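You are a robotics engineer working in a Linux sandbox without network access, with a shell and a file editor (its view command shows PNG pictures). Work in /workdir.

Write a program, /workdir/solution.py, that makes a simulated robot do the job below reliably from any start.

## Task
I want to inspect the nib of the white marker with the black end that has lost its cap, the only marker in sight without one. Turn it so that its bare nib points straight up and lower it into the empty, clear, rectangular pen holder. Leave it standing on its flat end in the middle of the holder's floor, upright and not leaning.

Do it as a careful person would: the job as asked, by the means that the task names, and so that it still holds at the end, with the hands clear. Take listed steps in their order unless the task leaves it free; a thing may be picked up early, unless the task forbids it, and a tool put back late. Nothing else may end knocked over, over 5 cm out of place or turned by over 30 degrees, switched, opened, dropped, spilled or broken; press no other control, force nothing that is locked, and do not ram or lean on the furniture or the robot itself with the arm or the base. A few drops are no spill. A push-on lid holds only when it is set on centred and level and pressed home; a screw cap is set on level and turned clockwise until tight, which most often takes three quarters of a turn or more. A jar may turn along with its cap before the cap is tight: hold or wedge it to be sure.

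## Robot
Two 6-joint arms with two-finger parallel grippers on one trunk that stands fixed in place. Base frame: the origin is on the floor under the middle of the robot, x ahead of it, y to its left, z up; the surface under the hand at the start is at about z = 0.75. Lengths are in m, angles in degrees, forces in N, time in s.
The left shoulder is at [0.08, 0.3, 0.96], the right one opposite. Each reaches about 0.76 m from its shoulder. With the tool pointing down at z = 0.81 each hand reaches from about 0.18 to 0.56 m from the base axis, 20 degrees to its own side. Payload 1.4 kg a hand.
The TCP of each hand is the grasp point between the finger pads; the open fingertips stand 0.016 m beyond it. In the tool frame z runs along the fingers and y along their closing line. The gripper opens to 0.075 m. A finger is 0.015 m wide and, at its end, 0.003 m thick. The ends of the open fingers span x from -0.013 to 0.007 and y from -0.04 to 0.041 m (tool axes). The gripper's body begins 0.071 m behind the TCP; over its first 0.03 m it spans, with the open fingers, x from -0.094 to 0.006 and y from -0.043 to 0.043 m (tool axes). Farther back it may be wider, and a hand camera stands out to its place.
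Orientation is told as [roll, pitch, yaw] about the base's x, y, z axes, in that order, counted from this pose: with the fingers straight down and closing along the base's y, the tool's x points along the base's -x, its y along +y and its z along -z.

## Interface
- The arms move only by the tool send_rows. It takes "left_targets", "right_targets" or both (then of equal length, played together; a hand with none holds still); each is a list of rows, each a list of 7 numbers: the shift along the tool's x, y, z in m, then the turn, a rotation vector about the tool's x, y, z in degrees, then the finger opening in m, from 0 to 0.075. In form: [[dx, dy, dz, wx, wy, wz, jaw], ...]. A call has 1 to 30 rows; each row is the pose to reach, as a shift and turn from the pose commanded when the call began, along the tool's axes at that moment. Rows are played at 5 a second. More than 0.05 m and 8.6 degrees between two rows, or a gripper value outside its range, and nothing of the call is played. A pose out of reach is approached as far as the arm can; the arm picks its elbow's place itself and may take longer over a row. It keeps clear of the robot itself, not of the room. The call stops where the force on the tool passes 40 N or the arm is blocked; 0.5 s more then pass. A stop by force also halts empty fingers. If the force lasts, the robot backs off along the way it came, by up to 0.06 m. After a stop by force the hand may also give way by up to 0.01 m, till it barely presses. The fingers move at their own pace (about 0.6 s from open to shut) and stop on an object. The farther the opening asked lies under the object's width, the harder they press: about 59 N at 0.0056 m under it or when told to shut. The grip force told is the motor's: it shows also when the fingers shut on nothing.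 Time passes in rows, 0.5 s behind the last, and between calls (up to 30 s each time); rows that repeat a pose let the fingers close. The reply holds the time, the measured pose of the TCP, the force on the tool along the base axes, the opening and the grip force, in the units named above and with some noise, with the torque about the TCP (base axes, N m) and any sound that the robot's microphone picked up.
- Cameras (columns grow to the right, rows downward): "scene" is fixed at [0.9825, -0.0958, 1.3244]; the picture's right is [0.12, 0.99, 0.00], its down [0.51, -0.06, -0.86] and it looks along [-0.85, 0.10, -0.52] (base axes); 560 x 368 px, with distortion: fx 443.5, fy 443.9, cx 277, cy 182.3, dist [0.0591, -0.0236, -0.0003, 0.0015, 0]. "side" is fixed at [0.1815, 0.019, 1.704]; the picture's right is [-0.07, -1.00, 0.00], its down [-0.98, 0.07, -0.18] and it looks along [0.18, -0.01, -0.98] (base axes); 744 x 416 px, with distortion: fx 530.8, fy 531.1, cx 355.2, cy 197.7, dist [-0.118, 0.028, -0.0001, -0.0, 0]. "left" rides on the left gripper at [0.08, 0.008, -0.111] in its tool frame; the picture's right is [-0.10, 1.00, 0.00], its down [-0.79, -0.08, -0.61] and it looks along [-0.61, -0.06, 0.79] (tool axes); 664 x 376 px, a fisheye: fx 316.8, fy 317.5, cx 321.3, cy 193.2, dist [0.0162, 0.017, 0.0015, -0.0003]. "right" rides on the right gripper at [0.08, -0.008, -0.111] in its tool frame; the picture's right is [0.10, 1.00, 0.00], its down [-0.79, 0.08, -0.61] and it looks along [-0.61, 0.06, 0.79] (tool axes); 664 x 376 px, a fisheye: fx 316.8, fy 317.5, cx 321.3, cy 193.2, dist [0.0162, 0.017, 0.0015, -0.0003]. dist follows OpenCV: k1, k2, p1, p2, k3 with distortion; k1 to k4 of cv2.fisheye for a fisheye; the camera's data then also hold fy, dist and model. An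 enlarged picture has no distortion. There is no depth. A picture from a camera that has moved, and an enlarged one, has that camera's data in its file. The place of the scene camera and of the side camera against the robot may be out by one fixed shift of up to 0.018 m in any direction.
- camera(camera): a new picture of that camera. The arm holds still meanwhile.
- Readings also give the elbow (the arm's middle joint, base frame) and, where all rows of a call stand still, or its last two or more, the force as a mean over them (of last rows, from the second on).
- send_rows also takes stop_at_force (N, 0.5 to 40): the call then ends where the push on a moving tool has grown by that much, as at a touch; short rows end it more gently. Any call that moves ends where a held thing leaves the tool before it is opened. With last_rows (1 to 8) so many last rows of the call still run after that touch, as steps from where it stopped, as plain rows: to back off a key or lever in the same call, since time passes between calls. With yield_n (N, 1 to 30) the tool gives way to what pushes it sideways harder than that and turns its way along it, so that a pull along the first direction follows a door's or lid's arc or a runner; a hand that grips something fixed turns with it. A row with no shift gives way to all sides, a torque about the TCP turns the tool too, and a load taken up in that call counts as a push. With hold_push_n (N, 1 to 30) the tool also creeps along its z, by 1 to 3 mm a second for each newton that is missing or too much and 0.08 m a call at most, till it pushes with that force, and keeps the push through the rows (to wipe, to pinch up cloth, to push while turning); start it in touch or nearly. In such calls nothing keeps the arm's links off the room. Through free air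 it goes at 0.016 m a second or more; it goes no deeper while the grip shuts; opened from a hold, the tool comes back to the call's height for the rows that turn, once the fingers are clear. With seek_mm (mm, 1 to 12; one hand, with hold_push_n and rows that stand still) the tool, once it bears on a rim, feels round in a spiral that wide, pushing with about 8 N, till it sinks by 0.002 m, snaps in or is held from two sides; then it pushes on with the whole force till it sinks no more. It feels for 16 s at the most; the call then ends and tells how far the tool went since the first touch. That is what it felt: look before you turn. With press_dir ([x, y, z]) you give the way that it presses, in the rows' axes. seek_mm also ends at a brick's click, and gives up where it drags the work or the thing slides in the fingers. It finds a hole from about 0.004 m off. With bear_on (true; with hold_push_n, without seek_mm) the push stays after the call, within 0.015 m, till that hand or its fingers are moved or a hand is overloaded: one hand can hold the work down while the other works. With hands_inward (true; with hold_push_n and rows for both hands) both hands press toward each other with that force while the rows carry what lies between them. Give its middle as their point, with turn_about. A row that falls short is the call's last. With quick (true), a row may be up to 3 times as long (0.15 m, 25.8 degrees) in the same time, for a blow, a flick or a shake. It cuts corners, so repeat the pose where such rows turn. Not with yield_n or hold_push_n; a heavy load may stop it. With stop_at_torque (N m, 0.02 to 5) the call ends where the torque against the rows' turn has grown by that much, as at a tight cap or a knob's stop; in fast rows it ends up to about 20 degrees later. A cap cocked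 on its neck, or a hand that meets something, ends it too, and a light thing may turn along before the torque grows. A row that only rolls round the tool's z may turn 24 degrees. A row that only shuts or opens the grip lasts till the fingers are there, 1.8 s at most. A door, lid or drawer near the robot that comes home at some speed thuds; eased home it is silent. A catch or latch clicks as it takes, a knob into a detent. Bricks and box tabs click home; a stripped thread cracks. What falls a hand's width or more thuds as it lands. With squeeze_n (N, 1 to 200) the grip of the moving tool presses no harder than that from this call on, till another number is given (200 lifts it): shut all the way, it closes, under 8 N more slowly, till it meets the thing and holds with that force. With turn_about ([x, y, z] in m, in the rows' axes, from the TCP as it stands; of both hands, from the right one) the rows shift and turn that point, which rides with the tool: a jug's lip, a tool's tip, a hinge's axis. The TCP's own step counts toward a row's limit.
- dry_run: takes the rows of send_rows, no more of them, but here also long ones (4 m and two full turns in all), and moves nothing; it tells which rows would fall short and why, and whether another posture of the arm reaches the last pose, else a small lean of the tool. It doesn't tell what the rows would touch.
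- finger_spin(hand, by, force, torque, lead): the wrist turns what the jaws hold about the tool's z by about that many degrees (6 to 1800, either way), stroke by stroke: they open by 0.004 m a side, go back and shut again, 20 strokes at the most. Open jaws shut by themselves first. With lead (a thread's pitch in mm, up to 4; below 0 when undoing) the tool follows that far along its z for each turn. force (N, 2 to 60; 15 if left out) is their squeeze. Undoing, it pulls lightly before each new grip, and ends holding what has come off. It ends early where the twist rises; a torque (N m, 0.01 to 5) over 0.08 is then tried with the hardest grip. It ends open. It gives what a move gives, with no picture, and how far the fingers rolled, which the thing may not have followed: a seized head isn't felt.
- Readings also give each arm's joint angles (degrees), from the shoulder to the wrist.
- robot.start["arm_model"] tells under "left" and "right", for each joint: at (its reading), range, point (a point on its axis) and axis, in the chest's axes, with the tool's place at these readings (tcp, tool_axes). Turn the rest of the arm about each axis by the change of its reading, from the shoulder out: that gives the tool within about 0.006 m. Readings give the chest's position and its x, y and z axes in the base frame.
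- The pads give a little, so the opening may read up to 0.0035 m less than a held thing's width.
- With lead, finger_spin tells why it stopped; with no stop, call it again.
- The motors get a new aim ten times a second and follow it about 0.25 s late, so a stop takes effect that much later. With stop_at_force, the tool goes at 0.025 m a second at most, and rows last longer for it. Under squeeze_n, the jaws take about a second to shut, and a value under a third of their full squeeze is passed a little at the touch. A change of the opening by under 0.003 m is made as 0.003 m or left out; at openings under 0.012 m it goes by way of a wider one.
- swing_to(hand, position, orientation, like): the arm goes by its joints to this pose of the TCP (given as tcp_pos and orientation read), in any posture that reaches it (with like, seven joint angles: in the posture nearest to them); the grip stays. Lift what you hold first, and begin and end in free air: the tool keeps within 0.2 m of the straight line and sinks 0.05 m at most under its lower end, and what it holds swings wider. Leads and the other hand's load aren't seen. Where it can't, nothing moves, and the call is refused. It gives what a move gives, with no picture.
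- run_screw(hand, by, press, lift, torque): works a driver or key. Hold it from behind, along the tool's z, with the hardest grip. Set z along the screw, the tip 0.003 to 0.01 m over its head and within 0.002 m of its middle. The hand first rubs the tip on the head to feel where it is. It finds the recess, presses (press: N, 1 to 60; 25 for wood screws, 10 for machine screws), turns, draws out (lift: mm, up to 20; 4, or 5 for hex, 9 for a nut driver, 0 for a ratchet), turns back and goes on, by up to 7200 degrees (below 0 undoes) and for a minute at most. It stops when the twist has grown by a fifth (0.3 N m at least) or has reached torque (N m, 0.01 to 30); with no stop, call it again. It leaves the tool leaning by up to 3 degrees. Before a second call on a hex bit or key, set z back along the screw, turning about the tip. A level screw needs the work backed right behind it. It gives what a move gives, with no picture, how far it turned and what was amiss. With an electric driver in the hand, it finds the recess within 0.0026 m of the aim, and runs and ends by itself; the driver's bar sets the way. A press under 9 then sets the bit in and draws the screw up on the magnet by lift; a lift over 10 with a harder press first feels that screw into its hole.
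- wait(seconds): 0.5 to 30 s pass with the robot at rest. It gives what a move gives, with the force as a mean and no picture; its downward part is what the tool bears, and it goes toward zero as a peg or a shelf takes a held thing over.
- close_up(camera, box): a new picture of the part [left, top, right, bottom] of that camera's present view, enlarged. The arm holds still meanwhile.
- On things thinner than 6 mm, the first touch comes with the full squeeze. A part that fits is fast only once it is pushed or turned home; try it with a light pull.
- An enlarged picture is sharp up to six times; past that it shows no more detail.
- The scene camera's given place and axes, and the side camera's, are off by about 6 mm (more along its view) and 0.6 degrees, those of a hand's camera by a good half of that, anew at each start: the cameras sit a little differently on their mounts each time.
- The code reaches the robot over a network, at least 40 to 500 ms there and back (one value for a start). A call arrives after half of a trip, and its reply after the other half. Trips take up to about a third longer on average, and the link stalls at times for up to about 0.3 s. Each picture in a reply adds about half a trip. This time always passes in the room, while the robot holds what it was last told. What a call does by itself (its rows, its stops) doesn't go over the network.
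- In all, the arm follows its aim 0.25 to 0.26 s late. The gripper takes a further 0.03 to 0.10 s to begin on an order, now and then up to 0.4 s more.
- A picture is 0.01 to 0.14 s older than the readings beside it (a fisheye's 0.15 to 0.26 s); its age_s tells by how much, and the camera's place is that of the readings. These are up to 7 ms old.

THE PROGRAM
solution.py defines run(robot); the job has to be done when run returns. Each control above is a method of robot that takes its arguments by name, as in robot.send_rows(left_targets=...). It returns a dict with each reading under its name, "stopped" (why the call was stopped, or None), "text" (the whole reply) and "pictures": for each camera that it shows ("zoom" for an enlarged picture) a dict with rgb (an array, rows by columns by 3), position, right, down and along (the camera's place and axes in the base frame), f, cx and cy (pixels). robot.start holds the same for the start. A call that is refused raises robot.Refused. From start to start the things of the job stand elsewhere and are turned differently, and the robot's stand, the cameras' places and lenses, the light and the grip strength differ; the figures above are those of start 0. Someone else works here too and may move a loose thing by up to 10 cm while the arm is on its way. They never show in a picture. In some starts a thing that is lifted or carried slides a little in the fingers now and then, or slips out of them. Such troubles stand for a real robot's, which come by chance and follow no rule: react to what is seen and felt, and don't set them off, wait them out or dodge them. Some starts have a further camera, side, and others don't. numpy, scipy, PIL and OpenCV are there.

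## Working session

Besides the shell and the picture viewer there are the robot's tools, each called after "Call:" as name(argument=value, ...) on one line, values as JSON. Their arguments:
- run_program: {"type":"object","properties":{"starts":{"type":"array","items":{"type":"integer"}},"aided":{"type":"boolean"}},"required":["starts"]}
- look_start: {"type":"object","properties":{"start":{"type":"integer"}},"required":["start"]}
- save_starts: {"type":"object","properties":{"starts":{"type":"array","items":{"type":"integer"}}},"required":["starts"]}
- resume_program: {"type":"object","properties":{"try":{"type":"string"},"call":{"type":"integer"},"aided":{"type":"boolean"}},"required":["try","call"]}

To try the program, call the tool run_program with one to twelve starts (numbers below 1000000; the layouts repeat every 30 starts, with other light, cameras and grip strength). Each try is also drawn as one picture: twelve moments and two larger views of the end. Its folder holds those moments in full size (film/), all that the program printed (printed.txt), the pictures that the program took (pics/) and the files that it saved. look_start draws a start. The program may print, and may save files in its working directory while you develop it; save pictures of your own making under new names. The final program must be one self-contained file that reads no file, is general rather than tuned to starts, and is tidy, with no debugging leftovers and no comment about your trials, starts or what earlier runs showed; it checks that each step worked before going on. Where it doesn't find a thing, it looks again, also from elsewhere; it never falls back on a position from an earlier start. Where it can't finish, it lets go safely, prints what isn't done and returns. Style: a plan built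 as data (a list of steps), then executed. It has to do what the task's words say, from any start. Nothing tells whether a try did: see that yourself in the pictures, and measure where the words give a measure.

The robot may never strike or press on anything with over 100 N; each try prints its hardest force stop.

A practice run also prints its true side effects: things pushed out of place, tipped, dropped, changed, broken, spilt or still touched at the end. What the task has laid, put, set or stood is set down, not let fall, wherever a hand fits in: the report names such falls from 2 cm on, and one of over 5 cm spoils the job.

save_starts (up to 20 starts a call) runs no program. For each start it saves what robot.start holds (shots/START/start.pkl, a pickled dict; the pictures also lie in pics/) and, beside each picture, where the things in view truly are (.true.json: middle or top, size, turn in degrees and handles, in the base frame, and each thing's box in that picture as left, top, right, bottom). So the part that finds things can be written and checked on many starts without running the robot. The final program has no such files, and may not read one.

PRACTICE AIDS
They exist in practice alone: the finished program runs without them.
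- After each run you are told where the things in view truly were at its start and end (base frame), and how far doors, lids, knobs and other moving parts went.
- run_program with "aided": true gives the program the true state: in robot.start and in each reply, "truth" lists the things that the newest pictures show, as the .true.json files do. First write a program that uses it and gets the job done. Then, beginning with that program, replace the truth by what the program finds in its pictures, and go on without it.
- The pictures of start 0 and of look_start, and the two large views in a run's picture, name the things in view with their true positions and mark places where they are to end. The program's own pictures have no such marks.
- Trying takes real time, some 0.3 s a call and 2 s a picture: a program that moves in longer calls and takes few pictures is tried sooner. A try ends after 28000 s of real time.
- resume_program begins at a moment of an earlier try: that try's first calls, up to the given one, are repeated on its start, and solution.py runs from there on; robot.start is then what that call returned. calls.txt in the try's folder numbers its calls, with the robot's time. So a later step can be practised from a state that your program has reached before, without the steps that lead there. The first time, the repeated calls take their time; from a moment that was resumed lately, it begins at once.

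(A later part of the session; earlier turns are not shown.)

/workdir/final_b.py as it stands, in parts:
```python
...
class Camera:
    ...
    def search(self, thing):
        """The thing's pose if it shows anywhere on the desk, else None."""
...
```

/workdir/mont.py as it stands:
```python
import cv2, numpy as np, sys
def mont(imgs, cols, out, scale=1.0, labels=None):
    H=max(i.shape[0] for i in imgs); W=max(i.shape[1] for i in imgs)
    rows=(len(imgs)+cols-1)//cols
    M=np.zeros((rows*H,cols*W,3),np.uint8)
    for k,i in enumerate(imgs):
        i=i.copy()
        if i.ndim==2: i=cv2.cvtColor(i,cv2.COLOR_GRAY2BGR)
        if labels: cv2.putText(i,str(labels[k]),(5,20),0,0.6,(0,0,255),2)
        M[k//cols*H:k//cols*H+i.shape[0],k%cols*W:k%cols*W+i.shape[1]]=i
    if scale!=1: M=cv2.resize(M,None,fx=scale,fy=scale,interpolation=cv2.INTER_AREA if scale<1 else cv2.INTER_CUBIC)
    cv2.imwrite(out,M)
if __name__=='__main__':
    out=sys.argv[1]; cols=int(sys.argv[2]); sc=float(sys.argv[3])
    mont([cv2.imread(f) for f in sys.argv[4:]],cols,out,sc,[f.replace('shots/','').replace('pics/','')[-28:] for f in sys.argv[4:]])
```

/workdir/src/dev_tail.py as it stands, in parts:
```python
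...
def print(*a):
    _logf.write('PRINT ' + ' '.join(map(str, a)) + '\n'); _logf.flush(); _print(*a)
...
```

View /workdir/view/m.png

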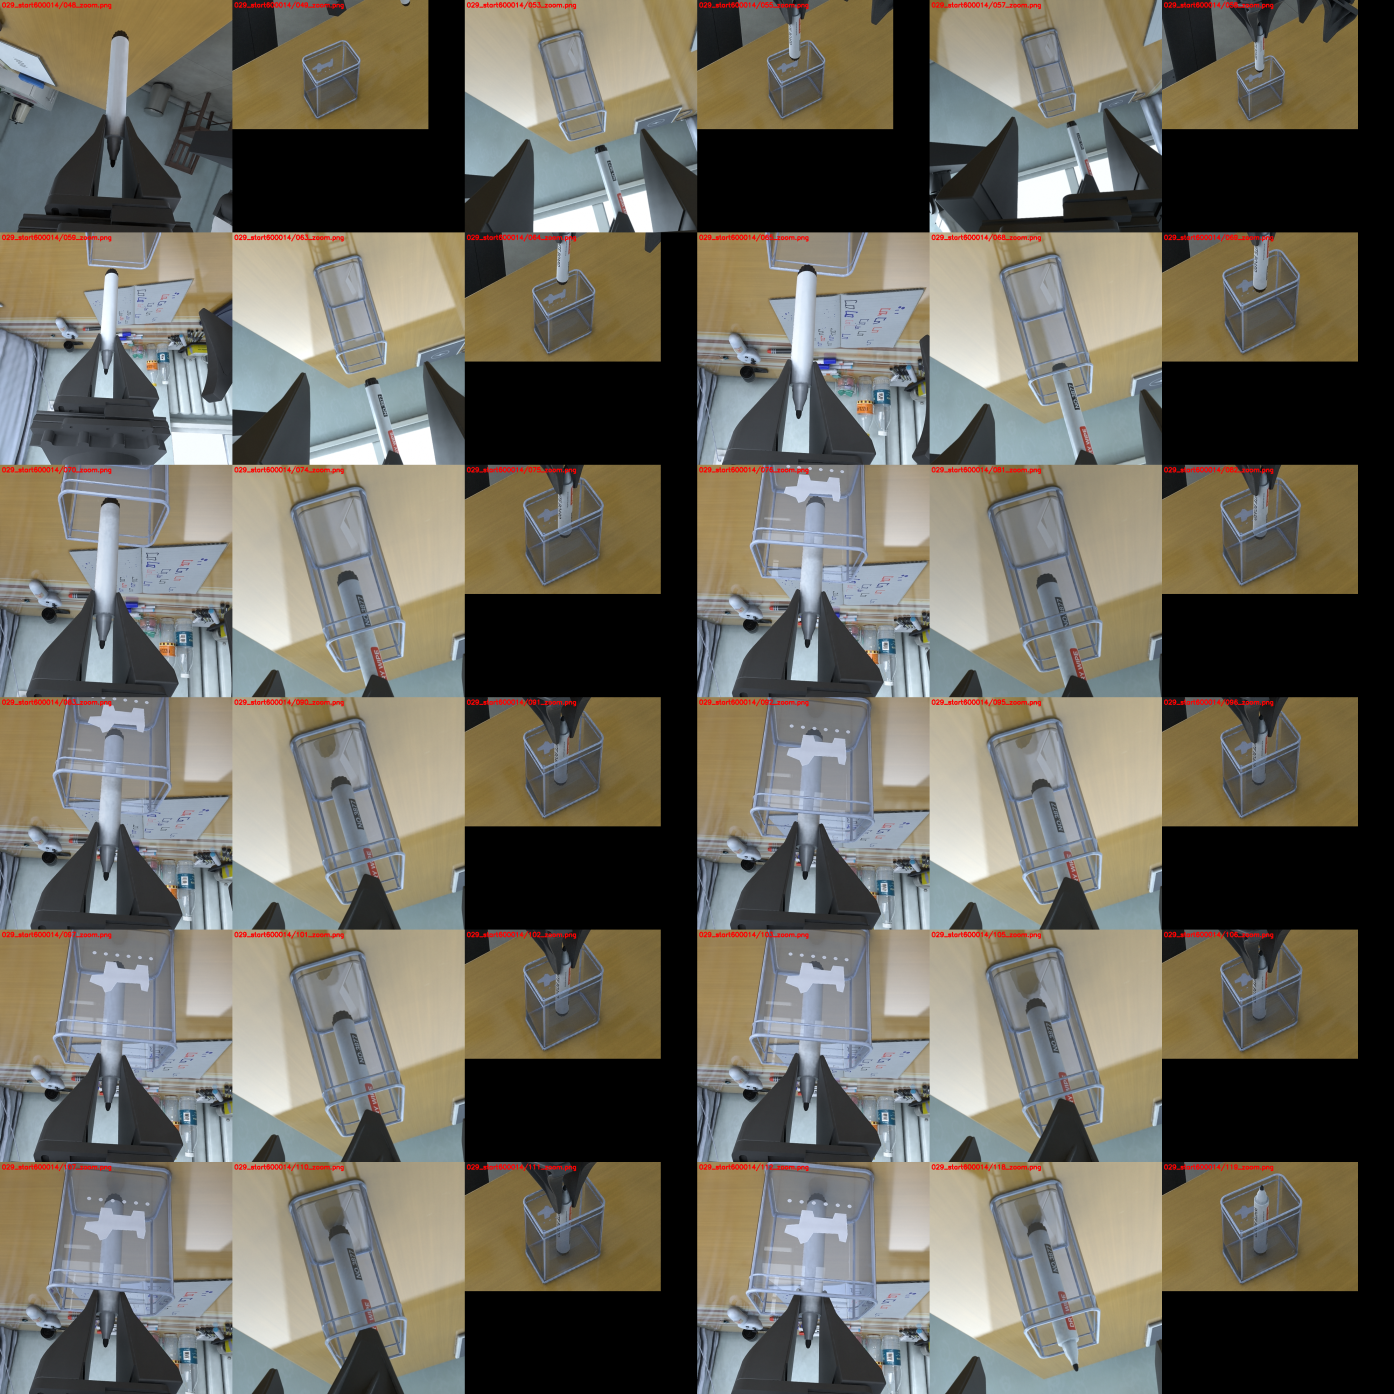

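Call:
run_program(starts=[810012,840013,870015,900016,930017,960019,990021,33022,63023,93024,123025,153027], aided=false)

```text
start 810012: the program ran to its end; ended at 142 s after 95 calls; force stops 0; side effects: none; picture: runs/030_start810012/film.png
truly, at the start (base frame, m): black dry-wipe marker middle [0.407, 0.087, 0.758], turned -167.0 degrees; pen holder middle [0.466, -0.003, 0.801], turned 142.0 degrees; scale tare key middle [0.623, 0.335, 0.766], slid to -0.0 (shut 0.0, open 0.002); right desk drawer middle [0.479, -0.17, 0.652], slid to 0.0 (shut 0.0, open 0.32); charging pad middle [0.6, -0.485, 0.754], turned -90.0 degrees; scale power key middle [0.638, 0.446, 0.766], slid to -0.0 (shut 0.0, open 0.002); desk scale middle [0.706, 0.38, 0.759], turned -98.0 degrees; exercise book's left page middle [0.689, 0.099, 0.754], its own corners [[0.577, 0.154, 0.753], [0.594, 0.017, 0.752], [0.802, 0.044, 0.752], [0.785, 0.18, 0.756]], 100% lying open; exercise book cover middle [0.69, 0.097, 0.752], turned to 0.0 degrees (shut 180.0, open 0.0); charging pad lead middle [0.701, -0.528, 0.752]; exercise book's right page middle [0.707, -0.04, 0.754], its own corners [[0.594, 0.016, 0.752], [0.611, -0.121, 0.754], [0.82, -0.095, 0.753], [0.802, 0.042, 0.752]], 100% lying open; exercise book middle [0.707, -0.041, 0.752], turned -83.0 degrees; game controller middle [0.812, -0.237, 0.768], turned -90.0 degrees
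truly, at the end (base frame, m): black dry-wipe marker middle [0.466, -0.004, 0.817], turned 88.0 degrees; pen holder middle [0.466, -0.003, 0.801], turned 142.0 degrees; scale tare key middle [0.623, 0.335, 0.766], slid to -0.0 (shut 0.0, open 0.002); charging pad middle [0.6, -0.485, 0.754], turned -90.0 degrees; scale power key middle [0.638, 0.446, 0.766], slid to -0.0 (shut 0.0, open 0.002); right desk drawer middle [0.479, -0.17, 0.652], slid to 0.0 (shut 0.0, open 0.32); desk scale middle [0.706, 0.38, 0.759], turned -98.0 degrees; exercise book's left page middle [0.689, 0.099, 0.754], its own corners [[0.577, 0.154, 0.753], [0.594, 0.017, 0.752], [0.802, 0.044, 0.752], [0.785, 0.18, 0.756]], 100% lying open; exercise book cover middle [0.69, 0.097, 0.752], turned to 0.0 degrees (shut 180.0, open 0.0)
truly, parts that move: scale tare key slides from 0 (shut) to 2 (open) mm: -0 at the start, -0 to -0 on the way, -0 at the end; right desk drawer slides from 0 (shut) to 320 (open) mm: 0 at the start, 0 to 0 on the way, 0 at the end; scale power key slides from 0 (shut) to 2 (open) mm: -0 at the start, -0 to -0 on the way, -0 at the end; exercise book cover turns from 180 (shut) to 0 (open) degrees: 0 at the start, 0 to 0 on the way, 0 at the end; controller back button slides from 0 (shut) to 2 (open) mm: -0 at the start, -0 to -0 on the way, -0 at the end; controller pairing button slides from 0 (shut) to 2 (open) mm: -0 at the start, -0 to -0 on the way, -0 at the end
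The marker stands nib up in the middle of the pen holder.

start 840013: the program ran to its end; ended at 117 s after 67 calls; force stops 0; side effects: none; picture: runs/030_start840013/film.png
truly, at the start (base frame, m): black dry-wipe marker middle [0.457, 0.037, 0.758], turned -167.0 degrees; pen holder middle [0.433, -0.146, 0.801], turned -173.0 degrees; right desk drawer middle [0.529, -0.22, 0.652], slid to 0.0 (shut 0.0, open 0.32); scale tare key middle [0.673, 0.285, 0.766], slid to -0.0 (shut 0.0, open 0.002); scale power key middle [0.688, 0.396, 0.766], slid to -0.0 (shut 0.0, open 0.002); left desk drawer middle [0.529, 0.5, 0.652], slid to 0.0 (shut 0.0, open 0.32); charging pad middle [0.65, -0.535, 0.754], turned -90.0 degrees; desk scale middle [0.756, 0.33, 0.759], turned -98.0 degrees; exercise book's right page middle [0.757, -0.09, 0.754], its own corners [[0.644, -0.034, 0.752], [0.661, -0.171, 0.754], [0.87, -0.145, 0.753], [0.852, -0.008, 0.752]], 100% lying open; exercise book middle [0.757, -0.091, 0.752], turned -83.0 degrees; exercise book's left page middle [0.739, 0.049, 0.754], its own corners [[0.627, 0.104, 0.753], [0.644, -0.033, 0.752], [0.852, -0.006, 0.752], [0.835, 0.13, 0.756]], 100% lying open; exercise book cover middle [0.74, 0.047, 0.752], turned to 0.0 degrees (shut 180.0, open 0.0)
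truly, at the end (base frame, m): black dry-wipe marker middle [0.434, -0.145, 0.817], turned 37.0 degrees; pen holder middle [0.433, -0.146, 0.801], turned -173.0 degrees; scale tare key middle [0.673, 0.285, 0.766], slid to -0.0 (shut 0.0, open 0.002); scale power key middle [0.688, 0.396, 0.766], slid to -0.0 (shut 0.0, open 0.002); right desk drawer middle [0.529, -0.22, 0.652], slid to 0.0 (shut 0.0, open 0.32); desk scale middle [0.756, 0.33, 0.759], turned -98.0 degrees; charging pad middle [0.65, -0.535, 0.754], turned -90.0 degrees
truly, parts that move: right desk drawer slides from 0 (shut) to 320 (open) mm: 0 at the start, 0 to 0 on the way, 0 at the end; scale tare key slides from 0 (shut) to 2 (open) mm: -0 at the start, -0 to -0 on the way, -0 at the end; scale power key slides from 0 (shut) to 2 (open) mm: -0 at the start, -0 to -0 on the way, -0 at the end; left desk drawer slides from 0 (shut) to 320 (open) mm: 0 at the start, 0 to 0 on the way, 0 at the end; exercise book cover turns from 180 (shut) to 0 (open) degrees: 0 at the start, 0 to 0 on the way, 0 at the end
The marker stands nib up in the middle of the pen holder.

start 870015: the program ran to its end; ended at 154 s after 76 calls; force stops 0; side effects: none; picture: runs/030_start870015/film.png
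truly, at the start (base frame, m): black dry-wipe marker middle [0.507, 0.137, 0.758], turned -167.0 degrees; pen holder middle [0.477, -0.097, 0.801], turned -90.0 degrees; right desk drawer middle [0.579, -0.12, 0.652], slid to 0.0 (shut 0.0, open 0.32); charging pad middle [0.7, -0.435, 0.754], turned -90.0 degrees; scale tare key middle [0.723, 0.385, 0.766], slid to -0.0 (shut 0.0, open 0.002); scale power key middle [0.738, 0.496, 0.766], slid to -0.0 (shut 0.0, open 0.002); left desk drawer middle [0.579, 0.6, 0.652], slid to 0.0 (shut 0.0, open 0.32); exercise book's left page middle [0.789, 0.149, 0.754], its own corners [[0.677, 0.204, 0.753], [0.694, 0.067, 0.752], [0.902, 0.094, 0.752], [0.885, 0.23, 0.756]], 100% lying open; exercise book cover middle [0.79, 0.147, 0.752], turned to 0.0 degrees (shut 180.0, open 0.0)
truly, at the end (base frame, m): black dry-wipe marker middle [0.479, -0.097, 0.817], turned 88.0 degrees; pen holder middle [0.477, -0.097, 0.801], turned -90.0 degrees; scale tare key middle [0.723, 0.385, 0.766], slid to -0.0 (shut 0.0, open 0.002); charging pad middle [0.7, -0.435, 0.754], turned -90.0 degrees
truly, parts that move: right desk drawer slides from 0 (shut) to 320 (open) mm: 0 at the start, 0 to 0 on the way, 0 at the end; scale tare key slides from 0 (shut) to 2 (open) mm: -0 at the start, -0 to -0 on the way, -0 at the end; scale power key slides from 0 (shut) to 2 (open) mm: -0 at the start, -0 to -0 on the way, -0 at the end; left desk drawer slides from 0 (shut) to 320 (open) mm: 0 at the start, 0 to 0 on the way, 0 at the end; exercise book cover turns from 180 (shut) to 0 (open) degrees: 0 at the start, 0 to 0 on the way, 0 at the end
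The marker stands nib up in the middle of the pen holder.

start 900016: the program ran to its end; ended at 144 s after 83 calls; force stops 0; side effects: none; picture: runs/030_start900016/film.png
truly, at the start (base frame, m): black dry-wipe marker middle [0.457, 0.087, 0.758], turned -167.0 degrees; pen holder middle [0.493, -0.05, 0.801], turned -55.0 degrees; scale tare key middle [0.673, 0.335, 0.766], slid to -0.0 (shut 0.0, open 0.002); charging pad middle [0.65, -0.485, 0.754], turned -90.0 degrees; scale power key middle [0.688, 0.446, 0.766], slid to -0.0 (shut 0.0, open 0.002); desk scale middle [0.756, 0.38, 0.759], turned -98.0 degrees; exercise book's left page middle [0.739, 0.099, 0.754], its own corners [[0.627, 0.154, 0.753], [0.644, 0.017, 0.752], [0.852, 0.044, 0.752], [0.835, 0.18, 0.756]], 100% lying open; exercise book cover middle [0.74, 0.097, 0.752], turned to 0.0 degrees (shut 180.0, open 0.0); charging pad lead middle [0.751, -0.528, 0.752]
truly, at the end (base frame, m): black dry-wipe marker middle [0.494, -0.05, 0.817], turned 15.0 degrees; pen holder middle [0.493, -0.05, 0.801], turned -55.0 degrees; scale tare key middle [0.673, 0.335, 0.766], slid to -0.0 (shut 0.0, open 0.002); scale power key middle [0.688, 0.446, 0.766], slid to -0.0 (shut 0.0, open 0.002); charging pad middle [0.65, -0.485, 0.754], turned -90.0 degrees; desk scale middle [0.756, 0.38, 0.759], turned -98.0 degrees
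truly, parts that move: scale tare key slides from 0 (shut) to 2 (open) mm: -0 at the start, -0 to -0 on the way, -0 at the end; scale power key slides from 0 (shut) to 2 (open) mm: -0 at the start, -0 to -0 on the way, -0 at the end; exercise book cover turns from 180 (shut) to 0 (open) degrees: 0 at the start, 0 to 0 on the way, 0 at the end; controller back button slides from 0 (shut) to 2 (open) mm: -0 at the start, -0 to -0 on the way, -0 at the end; controller pairing button slides from 0 (shut) to 2 (open) mm: -0 at the start, -0 to -0 on the way, -0 at the end
The marker stands nib up in the middle of the pen holder.

start 930017: the program ran to its end; ended at 178 s after 92 calls; force stops 0; side effects: none; picture: runs/030_start930017/film.png
truly, at the start (base frame, m): black dry-wipe marker middle [0.507, 0.087, 0.758], turned -167.0 degrees; pen holder middle [0.488, -0.042, 0.801], turned 31.0 degrees; right desk drawer middle [0.579, -0.17, 0.652], slid to 0.0 (shut 0.0, open 0.32); scale tare key middle [0.723, 0.335, 0.766], slid to -0.0 (shut 0.0, open 0.002); charging pad middle [0.7, -0.485, 0.754], turned -90.0 degrees; left desk drawer middle [0.579, 0.55, 0.652], slid to 0.0 (shut 0.0, open 0.32); scale power key middle [0.738, 0.446, 0.766], slid to -0.0 (shut 0.0, open 0.002); desk scale middle [0.806, 0.38, 0.759], turned -98.0 degrees
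truly, at the end (base frame, m): black dry-wipe marker middle [0.488, -0.042, 0.817], turned 111.0 degrees; pen holder middle [0.488, -0.042, 0.801], turned 31.0 degrees; scale tare key middle [0.723, 0.335, 0.766], slid to -0.0 (shut 0.0, open 0.002); scale power key middle [0.738, 0.446, 0.766], slid to -0.0 (shut 0.0, open 0.002); charging pad middle [0.7, -0.485, 0.754], turned -90.0 degrees; right desk drawer middle [0.579, -0.17, 0.652], slid to 0.0 (shut 0.0, open 0.32)
truly, parts that move: right desk drawer slides from 0 (shut) to 320 (open) mm: 0 at the start, 0 to 0 on the way, 0 at the end; scale tare key slides from 0 (shut) to 2 (open) mm: -0 at the start, -0 to -0 on the way, -0 at the end; left desk drawer slides from 0 (shut) to 320 (open) mm: 0 at the start, 0 to 0 on the way, 0 at the end; scale power key slides from 0 (shut) to 2 (open) mm: -0 at the start, -0 to -0 on the way, -0 at the end; exercise book cover turns from 180 (shut) to 0 (open) degrees: 0 at the start, 0 to 0 on the way, 0 at the end
The marker stands nib up in the middle of the pen holder.

start 960019: the program ran to its end; ended at 114 s after 82 calls; force stops 0; side effects: none; picture: runs/030_start960019/film.png
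truly, at the start (base frame, m): black dry-wipe marker middle [0.407, 0.087, 0.758], turned -167.0 degrees; pen holder middle [0.494, -0.233, 0.801], turned 22.0 degrees; scale tare key middle [0.623, 0.335, 0.766], slid to -0.0 (shut 0.0, open 0.002); charging pad middle [0.6, -0.485, 0.754], turned -90.0 degrees; scale power key middle [0.638, 0.446, 0.766], slid to -0.0 (shut 0.0, open 0.002); desk scale middle [0.706, 0.38, 0.759], turned -98.0 degrees; exercise book's left page middle [0.689, 0.099, 0.754], its own corners [[0.577, 0.154, 0.753], [0.594, 0.017, 0.752], [0.802, 0.044, 0.752], [0.785, 0.18, 0.756]], 100% lying open; exercise book cover middle [0.69, 0.097, 0.752], turned to 0.0 degrees (shut 180.0, open 0.0); charging pad lead middle [0.701, -0.528, 0.752]; exercise book's right page middle [0.707, -0.04, 0.754], its own corners [[0.594, 0.016, 0.752], [0.611, -0.121, 0.754], [0.82, -0.095, 0.753], [0.802, 0.042, 0.752]], 100% lying open; exercise book middle [0.707, -0.041, 0.752], turned -83.0 degrees; game controller middle [0.812, -0.237, 0.768], turned -90.0 degrees
truly, at the end (base frame, m): black dry-wipe marker middle [0.493, -0.232, 0.817], turned 21.0 degrees; pen holder middle [0.494, -0.233, 0.801], turned 22.0 degrees; scale tare key middle [0.623, 0.335, 0.766], slid to -0.0 (shut 0.0, open 0.002); scale power key middle [0.638, 0.446, 0.766], slid to -0.0 (shut 0.0, open 0.002); charging pad middle [0.6, -0.485, 0.754], turned -90.0 degrees; desk scale middle [0.706, 0.38, 0.759], turned -98.0 degrees; exercise book's left page middle [0.689, 0.099, 0.754], its own corners [[0.577, 0.154, 0.753], [0.594, 0.017, 0.752], [0.802, 0.044, 0.752], [0.785, 0.18, 0.756]], 100% lying open; exercise book cover middle [0.69, 0.097, 0.752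], turned to 0.0 degrees (shut 180.0, open 0.0)
truly, parts that move: scale tare key slides from 0 (shut) to 2 (open) mm: -0 at the start, -0 to -0 on the way, -0 at the end; scale power key slides from 0 (shut) to 2 (open) mm: -0 at the start, -0 to -0 on the way, -0 at the end; exercise book cover turns from 180 (shut) to 0 (open) degrees: 0 at the start, 0 to 0 on the way, 0 at the end; controller back button slides from 0 (shut) to 2 (open) mm: -0 at the start, -0 to -0 on the way, -0 at the end; thumb stick turns from 0 (shut) to 20 (open) degrees: 0 at the start, 0 to 0 on the way, 0 at the end; controller pairing button slides from 0 (shut) to 2 (open) mm: -0 at the start, -0 to -0 on the way, -0 at the end; controller power button slides from 0 (shut) to 2 (open) mm: -0 at the start, -0 to -0 on the way, -0 at the end
The marker stands nib up in the middle of the pen holder.

start 990021: the program ran to its end; ended at 123 s after 85 calls; force stops 0; side effects: none; picture: runs/030_start990021/film.png
truly, at the start (base frame, m): black dry-wipe marker middle [0.457, 0.137, 0.758], turned -167.0 degrees; pen holder middle [0.489, -0.004, 0.801], turned 95.0 degrees; scale tare key middle [0.673, 0.385, 0.766], slid to -0.0 (shut 0.0, open 0.002); charging pad middle [0.65, -0.435, 0.754], turned -90.0 degrees; scale power key middle [0.688, 0.496, 0.766], slid to -0.0 (shut 0.0, open 0.002); exercise book's left page middle [0.739, 0.149, 0.754], its own corners [[0.627, 0.204, 0.753], [0.644, 0.067, 0.752], [0.852, 0.094, 0.752], [0.835, 0.23, 0.756]], 100% lying open; exercise book cover middle [0.74, 0.147, 0.752], turned to 0.0 degrees (shut 180.0, open 0.0); desk scale middle [0.756, 0.43, 0.759], turned -98.0 degrees; charging pad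 lead middle [0.751, -0.478, 0.752]
truly, at the end (base frame, m): black dry-wipe marker middle [0.491, -0.004, 0.817], turned 90.0 degrees; pen holder middle [0.489, -0.004, 0.801], turned 95.0 degrees; scale tare key middle [0.673, 0.385, 0.766], slid to -0.0 (shut 0.0, open 0.002); charging pad middle [0.65, -0.435, 0.754], turned -90.0 degrees; scale power key middle [0.688, 0.496, 0.766], slid to -0.0 (shut 0.0, open 0.002)
truly, parts that move: scale tare key slides from 0 (shut) to 2 (open) mm: -0 at the start, -0 to -0 on the way, -0 at the end; scale power key slides from 0 (shut) to 2 (open) mm: -0 at the start, -0 to -0 on the way, -0 at the end; exercise book cover turns from 180 (shut) to 0 (open) degrees: 0 at the start, 0 to 0 on the way, 0 at the end; controller back button slides from 0 (shut) to 2 (open) mm: -0 at the start, -0 to -0 on the way, -0 at the end; controller pairing button slides from 0 (shut) to 2 (open) mm: -0 at the start, -0 to -0 on the way, -0 at the end
The marker stands nib up in the middle of the pen holder.

start 33022: the program ran to its end; ended at 101 s after 70 calls; force stops 0; side effects: none; picture: runs/030_start33022/film.png
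truly, at the start (base frame, m): black dry-wipe marker middle [0.457, 0.087, 0.758], turned -167.0 degrees; pen holder middle [0.391, -0.173, 0.801], turned -86.0 degrees; scale tare key middle [0.673, 0.335, 0.766], slid to -0.0 (shut 0.0, open 0.002); charging pad middle [0.65, -0.485, 0.754], turned -90.0 degrees; scale power key middle [0.688, 0.446, 0.766], slid to -0.0 (shut 0.0, open 0.002); desk scale middle [0.756, 0.38, 0.759], turned -98.0 degrees; exercise book's left page middle [0.739, 0.099, 0.754], its own corners [[0.627, 0.154, 0.753], [0.644, 0.017, 0.752], [0.852, 0.044, 0.752], [0.835, 0.18, 0.756]], 100% lying open; exercise book cover middle [0.74, 0.097, 0.752], turned to 0.0 degrees (shut 180.0, open 0.0); charging pad lead middle [0.751, -0.528, 0.752]
truly, at the end (base frame, m): black dry-wipe marker middle [0.393, -0.174, 0.817], turned 67.0 degrees; pen holder middle [0.391, -0.173, 0.801], turned -86.0 degrees; scale tare key middle [0.673, 0.335, 0.766], slid to -0.0 (shut 0.0, open 0.002); charging pad middle [0.65, -0.485, 0.754], turned -90.0 degrees; scale power key middle [0.688, 0.446, 0.766], slid to -0.0 (shut 0.0, open 0.002); desk scale middle [0.756, 0.38, 0.759], turned -98.0 degrees
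truly, parts that move: scale tare key slides from 0 (shut) to 2 (open) mm: -0 at the start, -0 to -0 on the way, -0 at the end; scale power key slides from 0 (shut) to 2 (open) mm: -0 at the start, -0 to -0 on the way, -0 at the end; exercise book cover turns from 180 (shut) to 0 (open) degrees: 0 at the start, 0 to 0 on the way, 0 at the end; right desk drawer slides from 0 (shut) to 320 (open) mm: 0 at the start, 0 to 0 on the way, 0 at the end
The marker stands nib up in the middle of the pen holder.

start 63023: the program ran to its end; ended at 135 s after 61 calls; force stops 0; side effects: none; picture: runs/030_start63023/film.png
truly, at the start (base frame, m): black dry-wipe marker middle [0.457, 0.087, 0.758], turned -167.0 degrees; pen holder middle [0.487, -0.058, 0.801], turned -168.0 degrees; right desk drawer middle [0.529, -0.17, 0.652], slid to 0.0 (shut 0.0, open 0.32); scale tare key middle [0.673, 0.335, 0.766], slid to -0.0 (shut 0.0, open 0.002); charging pad middle [0.65, -0.485, 0.754], turned -90.0 degrees; scale power key middle [0.688, 0.446, 0.766], slid to -0.0 (shut 0.0, open 0.002); desk scale middle [0.756, 0.38, 0.759], turned -98.0 degrees; exercise book's left page middle [0.739, 0.099, 0.754], its own corners [[0.627, 0.154, 0.753], [0.644, 0.017, 0.752], [0.852, 0.044, 0.752], [0.835, 0.18, 0.756]], 100% lying open; exercise book cover middle [0.74, 0.097, 0.752], turned to 0.0 degrees (shut 180.0, open 0.0); charging pad lead middle [0.751, -0.528, 0.752]
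truly, at the end (base frame, m): black dry-wipe marker middle [0.457, 0.087, 0.758], turned -167.0 degrees; pen holder middle [0.487, -0.058, 0.801], turned -168.0 degrees; scale tare key middle [0.673, 0.335, 0.766], slid to -0.0 (shut 0.0, open 0.002); charging pad middle [0.65, -0.485, 0.754], turned -90.0 degrees; scale power key middle [0.688, 0.446, 0.766], slid to -0.0 (shut 0.0, open 0.002); right desk drawer middle [0.529, -0.17, 0.652], slid to 0.0 (shut 0.0, open 0.32); desk scale middle [0.756, 0.38, 0.759], turned -98.0 degrees
truly, parts that move: right desk drawer slides from 0 (shut) to 320 (open) mm: 0 at the start, 0 to 0 on the way, 0 at the end; scale tare key slides from 0 (shut) to 2 (open) mm: -0 at the start, -0 to -0 on the way, -0 at the end; scale power key slides from 0 (shut) to 2 (open) mm: -0 at the start, -0 to -0 on the way, -0 at the end; exercise book cover turns from 180 (shut) to 0 (open) degrees: 0 at the start, 0 to 0 on the way, 0 at the end
Could not pick the marker up: the marker is not where the left hand expected it.
Could not pick the marker up: the marker is not where the left hand expected it.
Could not pick the marker up: the marker is not where the left hand expected it.
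Could not pick the marker up: the marker is not where the left hand expected it.
Could not pick the marker up: the marker is not where the left hand expected it.
Could not pick the marker up: the marker is not where the left hand expected it.
Not done: the marker does not stand nib up in the middle of the pen holder.

start 93024: the program ran to its end; ended at 118 s after 72 calls; force stops 0; side effects: none; picture: runs/030_start93024/film.png
truly, at the start (base frame, m): black dry-wipe marker middle [0.507, 0.037, 0.758], turned -167.0 degrees; pen holder middle [0.477, -0.218, 0.801], turned 19.0 degrees; right desk drawer middle [0.579, -0.22, 0.652], slid to 0.0 (shut 0.0, open 0.32); scale tare key middle [0.723, 0.285, 0.766], slid to -0.0 (shut 0.0, open 0.002); left desk drawer middle [0.579, 0.5, 0.652], slid to 0.0 (shut 0.0, open 0.32); scale power key middle [0.738, 0.396, 0.766], slid to -0.0 (shut 0.0, open 0.002); charging pad middle [0.7, -0.535, 0.754], turned -90.0 degrees; desk scale middle [0.806, 0.33, 0.759], turned -98.0 degrees
truly, at the end (base frame, m): black dry-wipe marker middle [0.479, -0.218, 0.817], turned 18.0 degrees; pen holder middle [0.477, -0.218, 0.801], turned 19.0 degrees; scale tare key middle [0.723, 0.285, 0.766], slid to -0.0 (shut 0.0, open 0.002); right desk drawer middle [0.579, -0.22, 0.652], slid to 0.0 (shut 0.0, open 0.32); scale power key middle [0.738, 0.396, 0.766], slid to -0.0 (shut 0.0, open 0.002)
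truly, parts that move: right desk drawer slides from 0 (shut) to 320 (open) mm: 0 at the start, 0 to 0 on the way, 0 at the end; scale tare key slides from 0 (shut) to 2 (open) mm: -0 at the start, -0 to -0 on the way, -0 at the end; left desk drawer slides from 0 (shut) to 320 (open) mm: 0 at the start, 0 to 0 on the way, 0 at the end; scale power key slides from 0 (shut) to 2 (open) mm: -0 at the start, -0 to -0 on the way, -0 at the end; exercise book cover turns from 180 (shut) to 0 (open) degrees: 0 at the start, 0 to 0 on the way, 0 at the end
The marker stands nib up in the middle of the pen holder.

start 123025: the program ran to its end; ended at 111 s after 73 calls; force stops 0; side effects: none; picture: runs/030_start123025/film.png
truly, at the start (base frame, m): black dry-wipe marker middle [0.457, 0.087, 0.758], turned -167.0 degrees; pen holder middle [0.51, -0.063, 0.801], turned 136.0 degrees; scale tare key middle [0.673, 0.335, 0.766], slid to -0.0 (shut 0.0, open 0.002); charging pad middle [0.65, -0.485, 0.754], turned -90.0 degrees; scale power key middle [0.688, 0.446, 0.766], slid to -0.0 (shut 0.0, open 0.002); desk scale middle [0.756, 0.38, 0.759], turned -98.0 degrees; exercise book's left page middle [0.739, 0.099, 0.754], its own corners [[0.627, 0.154, 0.753], [0.644, 0.017, 0.752], [0.852, 0.044, 0.752], [0.835, 0.18, 0.756]], 100% lying open; exercise book cover middle [0.74, 0.097, 0.752], turned to 0.0 degrees (shut 180.0, open 0.0); charging pad lead middle [0.751, -0.528, 0.752]
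truly, at the end (base frame, m): black dry-wipe marker middle [0.511, -0.063, 0.817], turned 87.0 degrees; pen holder middle [0.51, -0.063, 0.801], turned 136.0 degrees; scale tare key middle [0.673, 0.335, 0.766], slid to -0.0 (shut 0.0, open 0.002); scale power key middle [0.688, 0.446, 0.766], slid to -0.0 (shut 0.0, open 0.002); charging pad middle [0.65, -0.485, 0.754], turned -90.0 degrees; desk scale middle [0.756, 0.38, 0.759], turned -98.0 degrees
truly, parts that move: scale tare key slides from 0 (shut) to 2 (open) mm: -0 at the start, -0 to -0 on the way, -0 at the end; scale power key slides from 0 (shut) to 2 (open) mm: -0 at the start, -0 to -0 on the way, -0 at the end; exercise book cover turns from 180 (shut) to 0 (open) degrees: 0 at the start, 0 to 0 on the way, 0 at the end; controller back button slides from 0 (shut) to 2 (open) mm: -0 at the start, -0 to -0 on the way, -0 at the end; controller pairing button slides from 0 (shut) to 2 (open) mm: -0 at the start, -0 to -0 on the way, -0 at the end; thumb stick turns from 0 (shut) to 20 (open) degrees: 0 at the start, 0 to 0 on the way, 0 at the end
The marker stands nib up in the middle of the pen holder.

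start 153027: the program ran to its end; ended at 145 s after 82 calls; force stops 0; side effects: none; picture: runs/030_start153027/film.png
truly, at the start (base frame, m): black dry-wipe marker middle [0.457, 0.037, 0.758], turned -167.0 degrees; pen holder middle [0.475, -0.174, 0.801], turned -59.0 degrees; right desk drawer middle [0.529, -0.22, 0.652], slid to 0.0 (shut 0.0, open 0.32); scale tare key middle [0.673, 0.285, 0.766], slid to -0.0 (shut 0.0, open 0.002); scale power key middle [0.688, 0.396, 0.766], slid to -0.0 (shut 0.0, open 0.002); left desk drawer middle [0.529, 0.5, 0.652], slid to 0.0 (shut 0.0, open 0.32); charging pad middle [0.65, -0.535, 0.754], turned -90.0 degrees; desk scale middle [0.756, 0.33, 0.759], turned -98.0 degrees; exercise book's right page middle [0.757, -0.09, 0.754], its own corners [[0.644, -0.034, 0.752], [0.661, -0.171, 0.754], [0.87, -0.145, 0.753], [0.852, -0.008, 0.752]], 100% lying open; exercise book middle [0.757, -0.091, 0.752], turned -83.0 degrees; exercise book's left page middle [0.739, 0.049, 0.754], its own corners [[0.627, 0.104, 0.753], [0.644, -0.033, 0.752], [0.852, -0.006, 0.752], [0.835, 0.13, 0.756]], 100% lying open; exercise book cover middle [0.74, 0.047, 0.752], turned to 0.0 degrees (shut 180.0, open 0.0)
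truly, at the end (base frame, m): black dry-wipe marker middle [0.475, -0.175, 0.817], turned 118.0 degrees; pen holder middle [0.475, -0.174, 0.801], turned -59.0 degrees; scale tare key middle [0.673, 0.285, 0.766], slid to -0.0 (shut 0.0, open 0.002); scale power key middle [0.688, 0.396, 0.766], slid to -0.0 (shut 0.0, open 0.002); right desk drawer middle [0.529, -0.22, 0.652], slid to 0.0 (shut 0.0, open 0.32); desk scale middle [0.756, 0.33, 0.759], turned -98.0 degrees; charging pad middle [0.65, -0.535, 0.754], turned -90.0 degrees
truly, parts that move: right desk drawer slides from 0 (shut) to 320 (open) mm: 0 at the start, 0 to 0 on the way, 0 at the end; scale tare key slides from 0 (shut) to 2 (open) mm: -0 at the start, -0 to -0 on the way, -0 at the end; scale power key slides from 0 (shut) to 2 (open) mm: -0 at the start, -0 to -0 on the way, -0 at the end; left desk drawer slides from 0 (shut) to 320 (open) mm: 0 at the start, 0 to 0 on the way, 0 at the end; exercise book cover turns from 180 (shut) to 0 (open) degrees: 0 at the start, 0 to 0 on the way, 0 at the end; thumb stick turns from 0 (shut) to 20 (open) degrees: 0 at the start, 0 to 0 on the way, 0 at the end
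The marker stands nib up in the middle of the pen holder.
```

```bash
cd /workdir; awk '{printf "%s", ($4=="close_up"?"z":$4=="send_rows"?"M":"c")}' runs/030_start63023/calls.txt; echo; P=runs/030_start63023/pics; ls $P/*.png | xargs -n1 basename | tr '\n' ' '; python3 mont.py view/m.png 4 0.5 $P/000_left.png $P/000_side.png $(ls $P/*zoom.png | head -10)
```

```text
czczMzzzcMMczczMzzzcMczczMzzzcMczczMzzzcMczczMzzzcMczczMzzzcM
000_left.png 000_right.png 000_scene.png 000_side.png 001_side.png 002_zoom.png 003_side.png 004_zoom.png 007_zoom.png 008_zoom.png 009_zoom.png 015_side.png 016_zoom.png 017_side.png 018_zoom.png 021_zoom.png 022_zoom.png 024_zoom.png 028_side.png 029_zoom.png 031_side.png 032_zoom.png 035_zoom.png 036_zoom.png 037_zoom.png 042_side.png 043_zoom.png 045_side.png 046_zoom.png 049_zoom.png 050_zoom.png 051_zoom.png 056_side.png 057_zoom.png 058_side.png 060_zoom.png 063_zoom.png 064_zoom.png 065_zoom.png 069_side.png 070_zoom.png 071_side.png 072_zoom.png 075_zoom.png 076_zoom.png 078_zoom.png 
```

View /workdir/view/m.png

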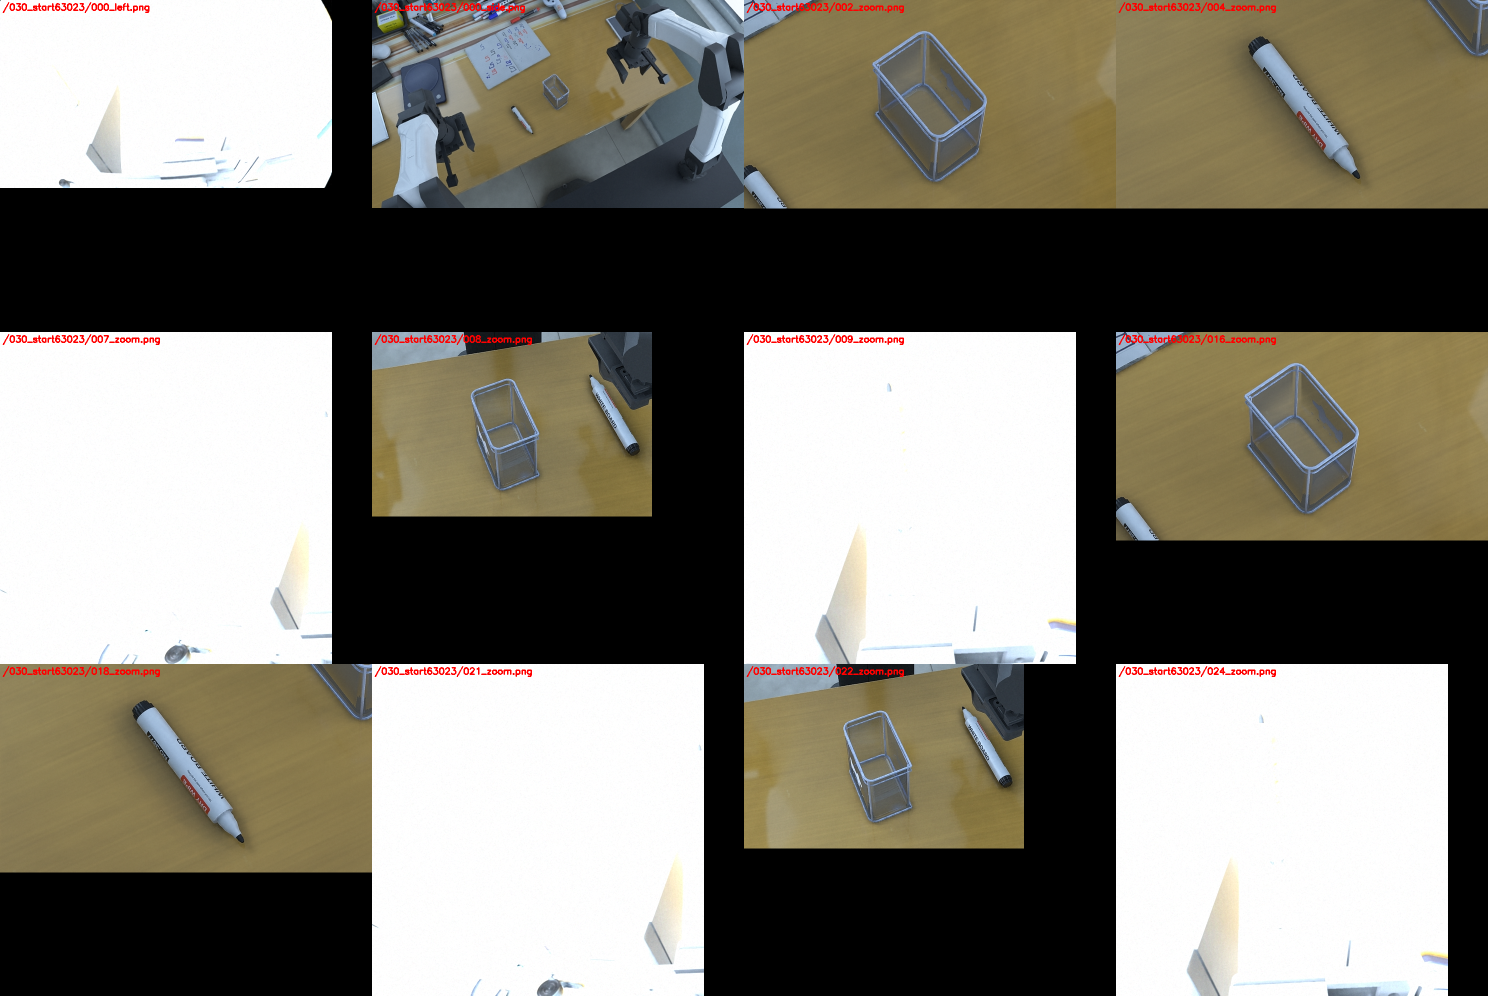

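```bash
cd /workdir && cat > /tmp/expo.py <<'E'
import glob,cv2,numpy as np,re,sys
rows={}
for f in glob.glob('runs/*/pics/000_*.png')+glob.glob('shots/*/pics/000_*.png'):
    m=re.search(r'(?:start|shots/)(\d+)/pics/000_(\w+)\.png',f)
    if not m: continue
    k=(int(m[1]),m[2])
    if k in rows: continue
    im=cv2.imread(f); rows[k]=(np.median(im.max(2)),(im.min(2)>=250).mean())
print('starts',len({k[0] for k in rows}))
for cam in ('left','right','scene','side'):
    v=sorted((x[0],round(x[1],2),k[0]) for k,x in rows.items() if k[1]==cam)
    print(cam,len(v),'darkest',[(int(a),c) for a,b,c in v[:3]],'brightest',[(int(a),float(b),c) for a,b,c in v[-4:]])
E
python3 /tmp/expo.py; cat runs/030_start63023/pics/000_left.json | tr -d ' \n' | cut -c1-500
```

```text
starts 100
left 100 darkest [(94, 29), (109, 7), (110, 55)] brightest [(188, 0.0, 57), (189, 0.01, 870015), (195, 0.02, 44), (255, 0.91, 63023)]
right 100 darkest [(107, 864208), (113, 29), (113, 720020)] brightest [(186, 0.0, 33), (192, 0.0, 500127), (198, 0.0, 36), (234, 0.02, 630018)]
scene 100 darkest [(100, 34), (103, 4), (107, 21)] brightest [(162, 0.02, 780029), (165, 0.01, 540010), (166, 0.0, 500127), (190, 0.05, 44)]
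side 100 darkest [(98, 840013), (104, 28), (104, 990021)] brightest [(162, 0.0, 36), (162, 0.01, 870015), (171, 0.04, 900016), (178, 0.03, 540010)]
{"position":[0.3173,0.3093,0.9966],"right":[0.0992,0.995,0.0002],"down":[0.7888,-0.0787,0.6095],"along":[0.6065,-0.0604,-0.7927],"f":316.8,"cx":321.3,"cy":193.2,"fy":317.5,"dist":[0.0162,0.017,0.0015,-0.0003],"model":"fisheye","age_s":0.213}
```

Call:
save_starts(starts=[63023,63024,63053,70001,70002,70003,70004,70005,70006,70007,70008,70009,70010,70011,70012,70013,70014,70015,70016,70017])

```text
shots/63023: start.pkl, pics/000_scene.true.json, pics/000_right.true.json, pics/000_left.true.json, pics/000_side.true.json
shots/63024: start.pkl, pics/000_scene.true.json, pics/000_right.true.json, pics/000_left.true.json, pics/000_side.true.json
shots/63053: start.pkl, pics/000_scene.true.json, pics/000_right.true.json, pics/000_left.true.json, pics/000_side.true.json
shots/70001: start.pkl, pics/000_scene.true.json, pics/000_right.true.json, pics/000_left.true.json, pics/000_side.true.json
shots/70002: start.pkl, pics/000_scene.true.json, pics/000_right.true.json, pics/000_left.true.json, pics/000_side.true.json
shots/70003: start.pkl, pics/000_scene.true.json, pics/000_right.true.json, pics/000_left.true.json, pics/000_side.true.json
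shots/70004: start.pkl, pics/000_scene.true.json, pics/000_right.true.json, pics/000_left.true.json, pics/000_side.true.json
shots/70005: start.pkl, pics/000_scene.true.json, pics/000_right.true.json, pics/000_left.true.json, pics/000_side.true.json
shots/70006: start.pkl, pics/000_scene.true.json, pics/000_right.true.json, pics/000_left.true.json, pics/000_side.true.json
shots/70007: start.pkl, pics/000_scene.true.json, pics/000_right.true.json, pics/000_left.true.json, pics/000_side.true.json
shots/70008: start.pkl, pics/000_scene.true.json, pics/000_right.true.json, pics/000_left.true.json, pics/000_side.true.json
shots/70009: start.pkl, pics/000_scene.true.json, pics/000_right.true.json, pics/000_left.true.json, pics/000_side.true.json
shots/70010: start.pkl, pics/000_scene.true.json, pics/000_right.true.json, pics/000_left.true.json, pics/000_side.true.json
shots/70011: start.pkl, pics/000_scene.true.json, pics/000_right.true.json, pics/000_left.true.json, pics/000_side.true.json
shots/70012: start.pkl, pics/000_scene.true.json, pics/000_right.true.json, pics/000_left.true.json, pics/000_side.true.json
shots/70013: start.pkl, pics/000_scene.true.json, pics/000_right.true.json, pics/000_left.true.json, pics/000_side.true.json
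shots/70014: start.pkl, pics/000_scene.true.json, pics/000_right.true.json, pics/000_left.true.json, pics/000_side.true.json
shots/70015: start.pkl, pics/000_scene.true.json, pics/000_right.true.json, pics/000_left.true.json, pics/000_side.true.json
shots/70016: start.pkl, pics/000_scene.true.json, pics/000_right.true.json, pics/000_left.true.json, pics/000_side.true.json
shots/70017: start.pkl, pics/000_scene.true.json, pics/000_right.true.json, pics/000_left.true.json, pics/000_side.true.json
```

```bash
cd /workdir && python3 /tmp/expo.py; python3 - <<'E'
import cv2,numpy as np,glob
for f in ['shots/63023/pics/000_left.png','runs/030_start63023/pics/000_left.png','shots/63023/pics/000_right.png','runs/030_start63023/pics/000_right.png','runs/029_start630018/pics/000_right.png','runs/029_start630018/pics/000_left.png']:
    im=cv2.imread(f); print(f,im.shape,np.median(im.reshape(-1,3),0),(im.min(2)>=250).mean())
E
python3 mont.py view/m.png 3 0.6 shots/63023/pics/000_left.png shots/63023/pics/000_right.png shots/63023/pics/000_scene.png runs/029_start630018/pics/000_left.png runs/029_start630018/pics/000_right.png runs/029_start630018/pics/000_scene.png
```

```text
starts 119
left 119 darkest [(94, 29), (95, 70002), (109, 7)] brightest [(189, 0.01, 870015), (195, 0.02, 44), (196, 0.01, 70011), (255, 0.91, 63023)]
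right 119 darkest [(107, 864208), (113, 29), (113, 720020)] brightest [(186, 0.0, 33), (192, 0.0, 500127), (198, 0.0, 36), (234, 0.02, 630018)]
scene 119 darkest [(94, 70006), (97, 70007), (100, 34)] brightest [(165, 0.01, 540010), (166, 0.0, 500127), (171, 0.02, 70005), (190, 0.05, 44)]
side 119 darkest [(98, 840013), (104, 28), (104, 990021)] brightest [(162, 0.0, 36), (162, 0.01, 870015), (171, 0.04, 900016), (178, 0.03, 540010)]
shots/63023/pics/000_left.png (376, 664, 3) [255. 255. 255.] 0.908785407587798
runs/030_start63023/pics/000_left.png (376, 664, 3) [255. 255. 255.] 0.908785407587798
shots/63023/pics/000_right.png (376, 664, 3) [ 88. 125. 144.] 0.0
runs/030_start63023/pics/000_right.png (376, 664, 3) [ 88. 125. 144.] 0.0
runs/029_start630018/pics/000_right.png (376, 664, 3) [156. 205. 230.] 0.024985580620353755
runs/029_start630018/pics/000_left.png (376, 664, 3) [ 78. 114. 131.] 0.0
```

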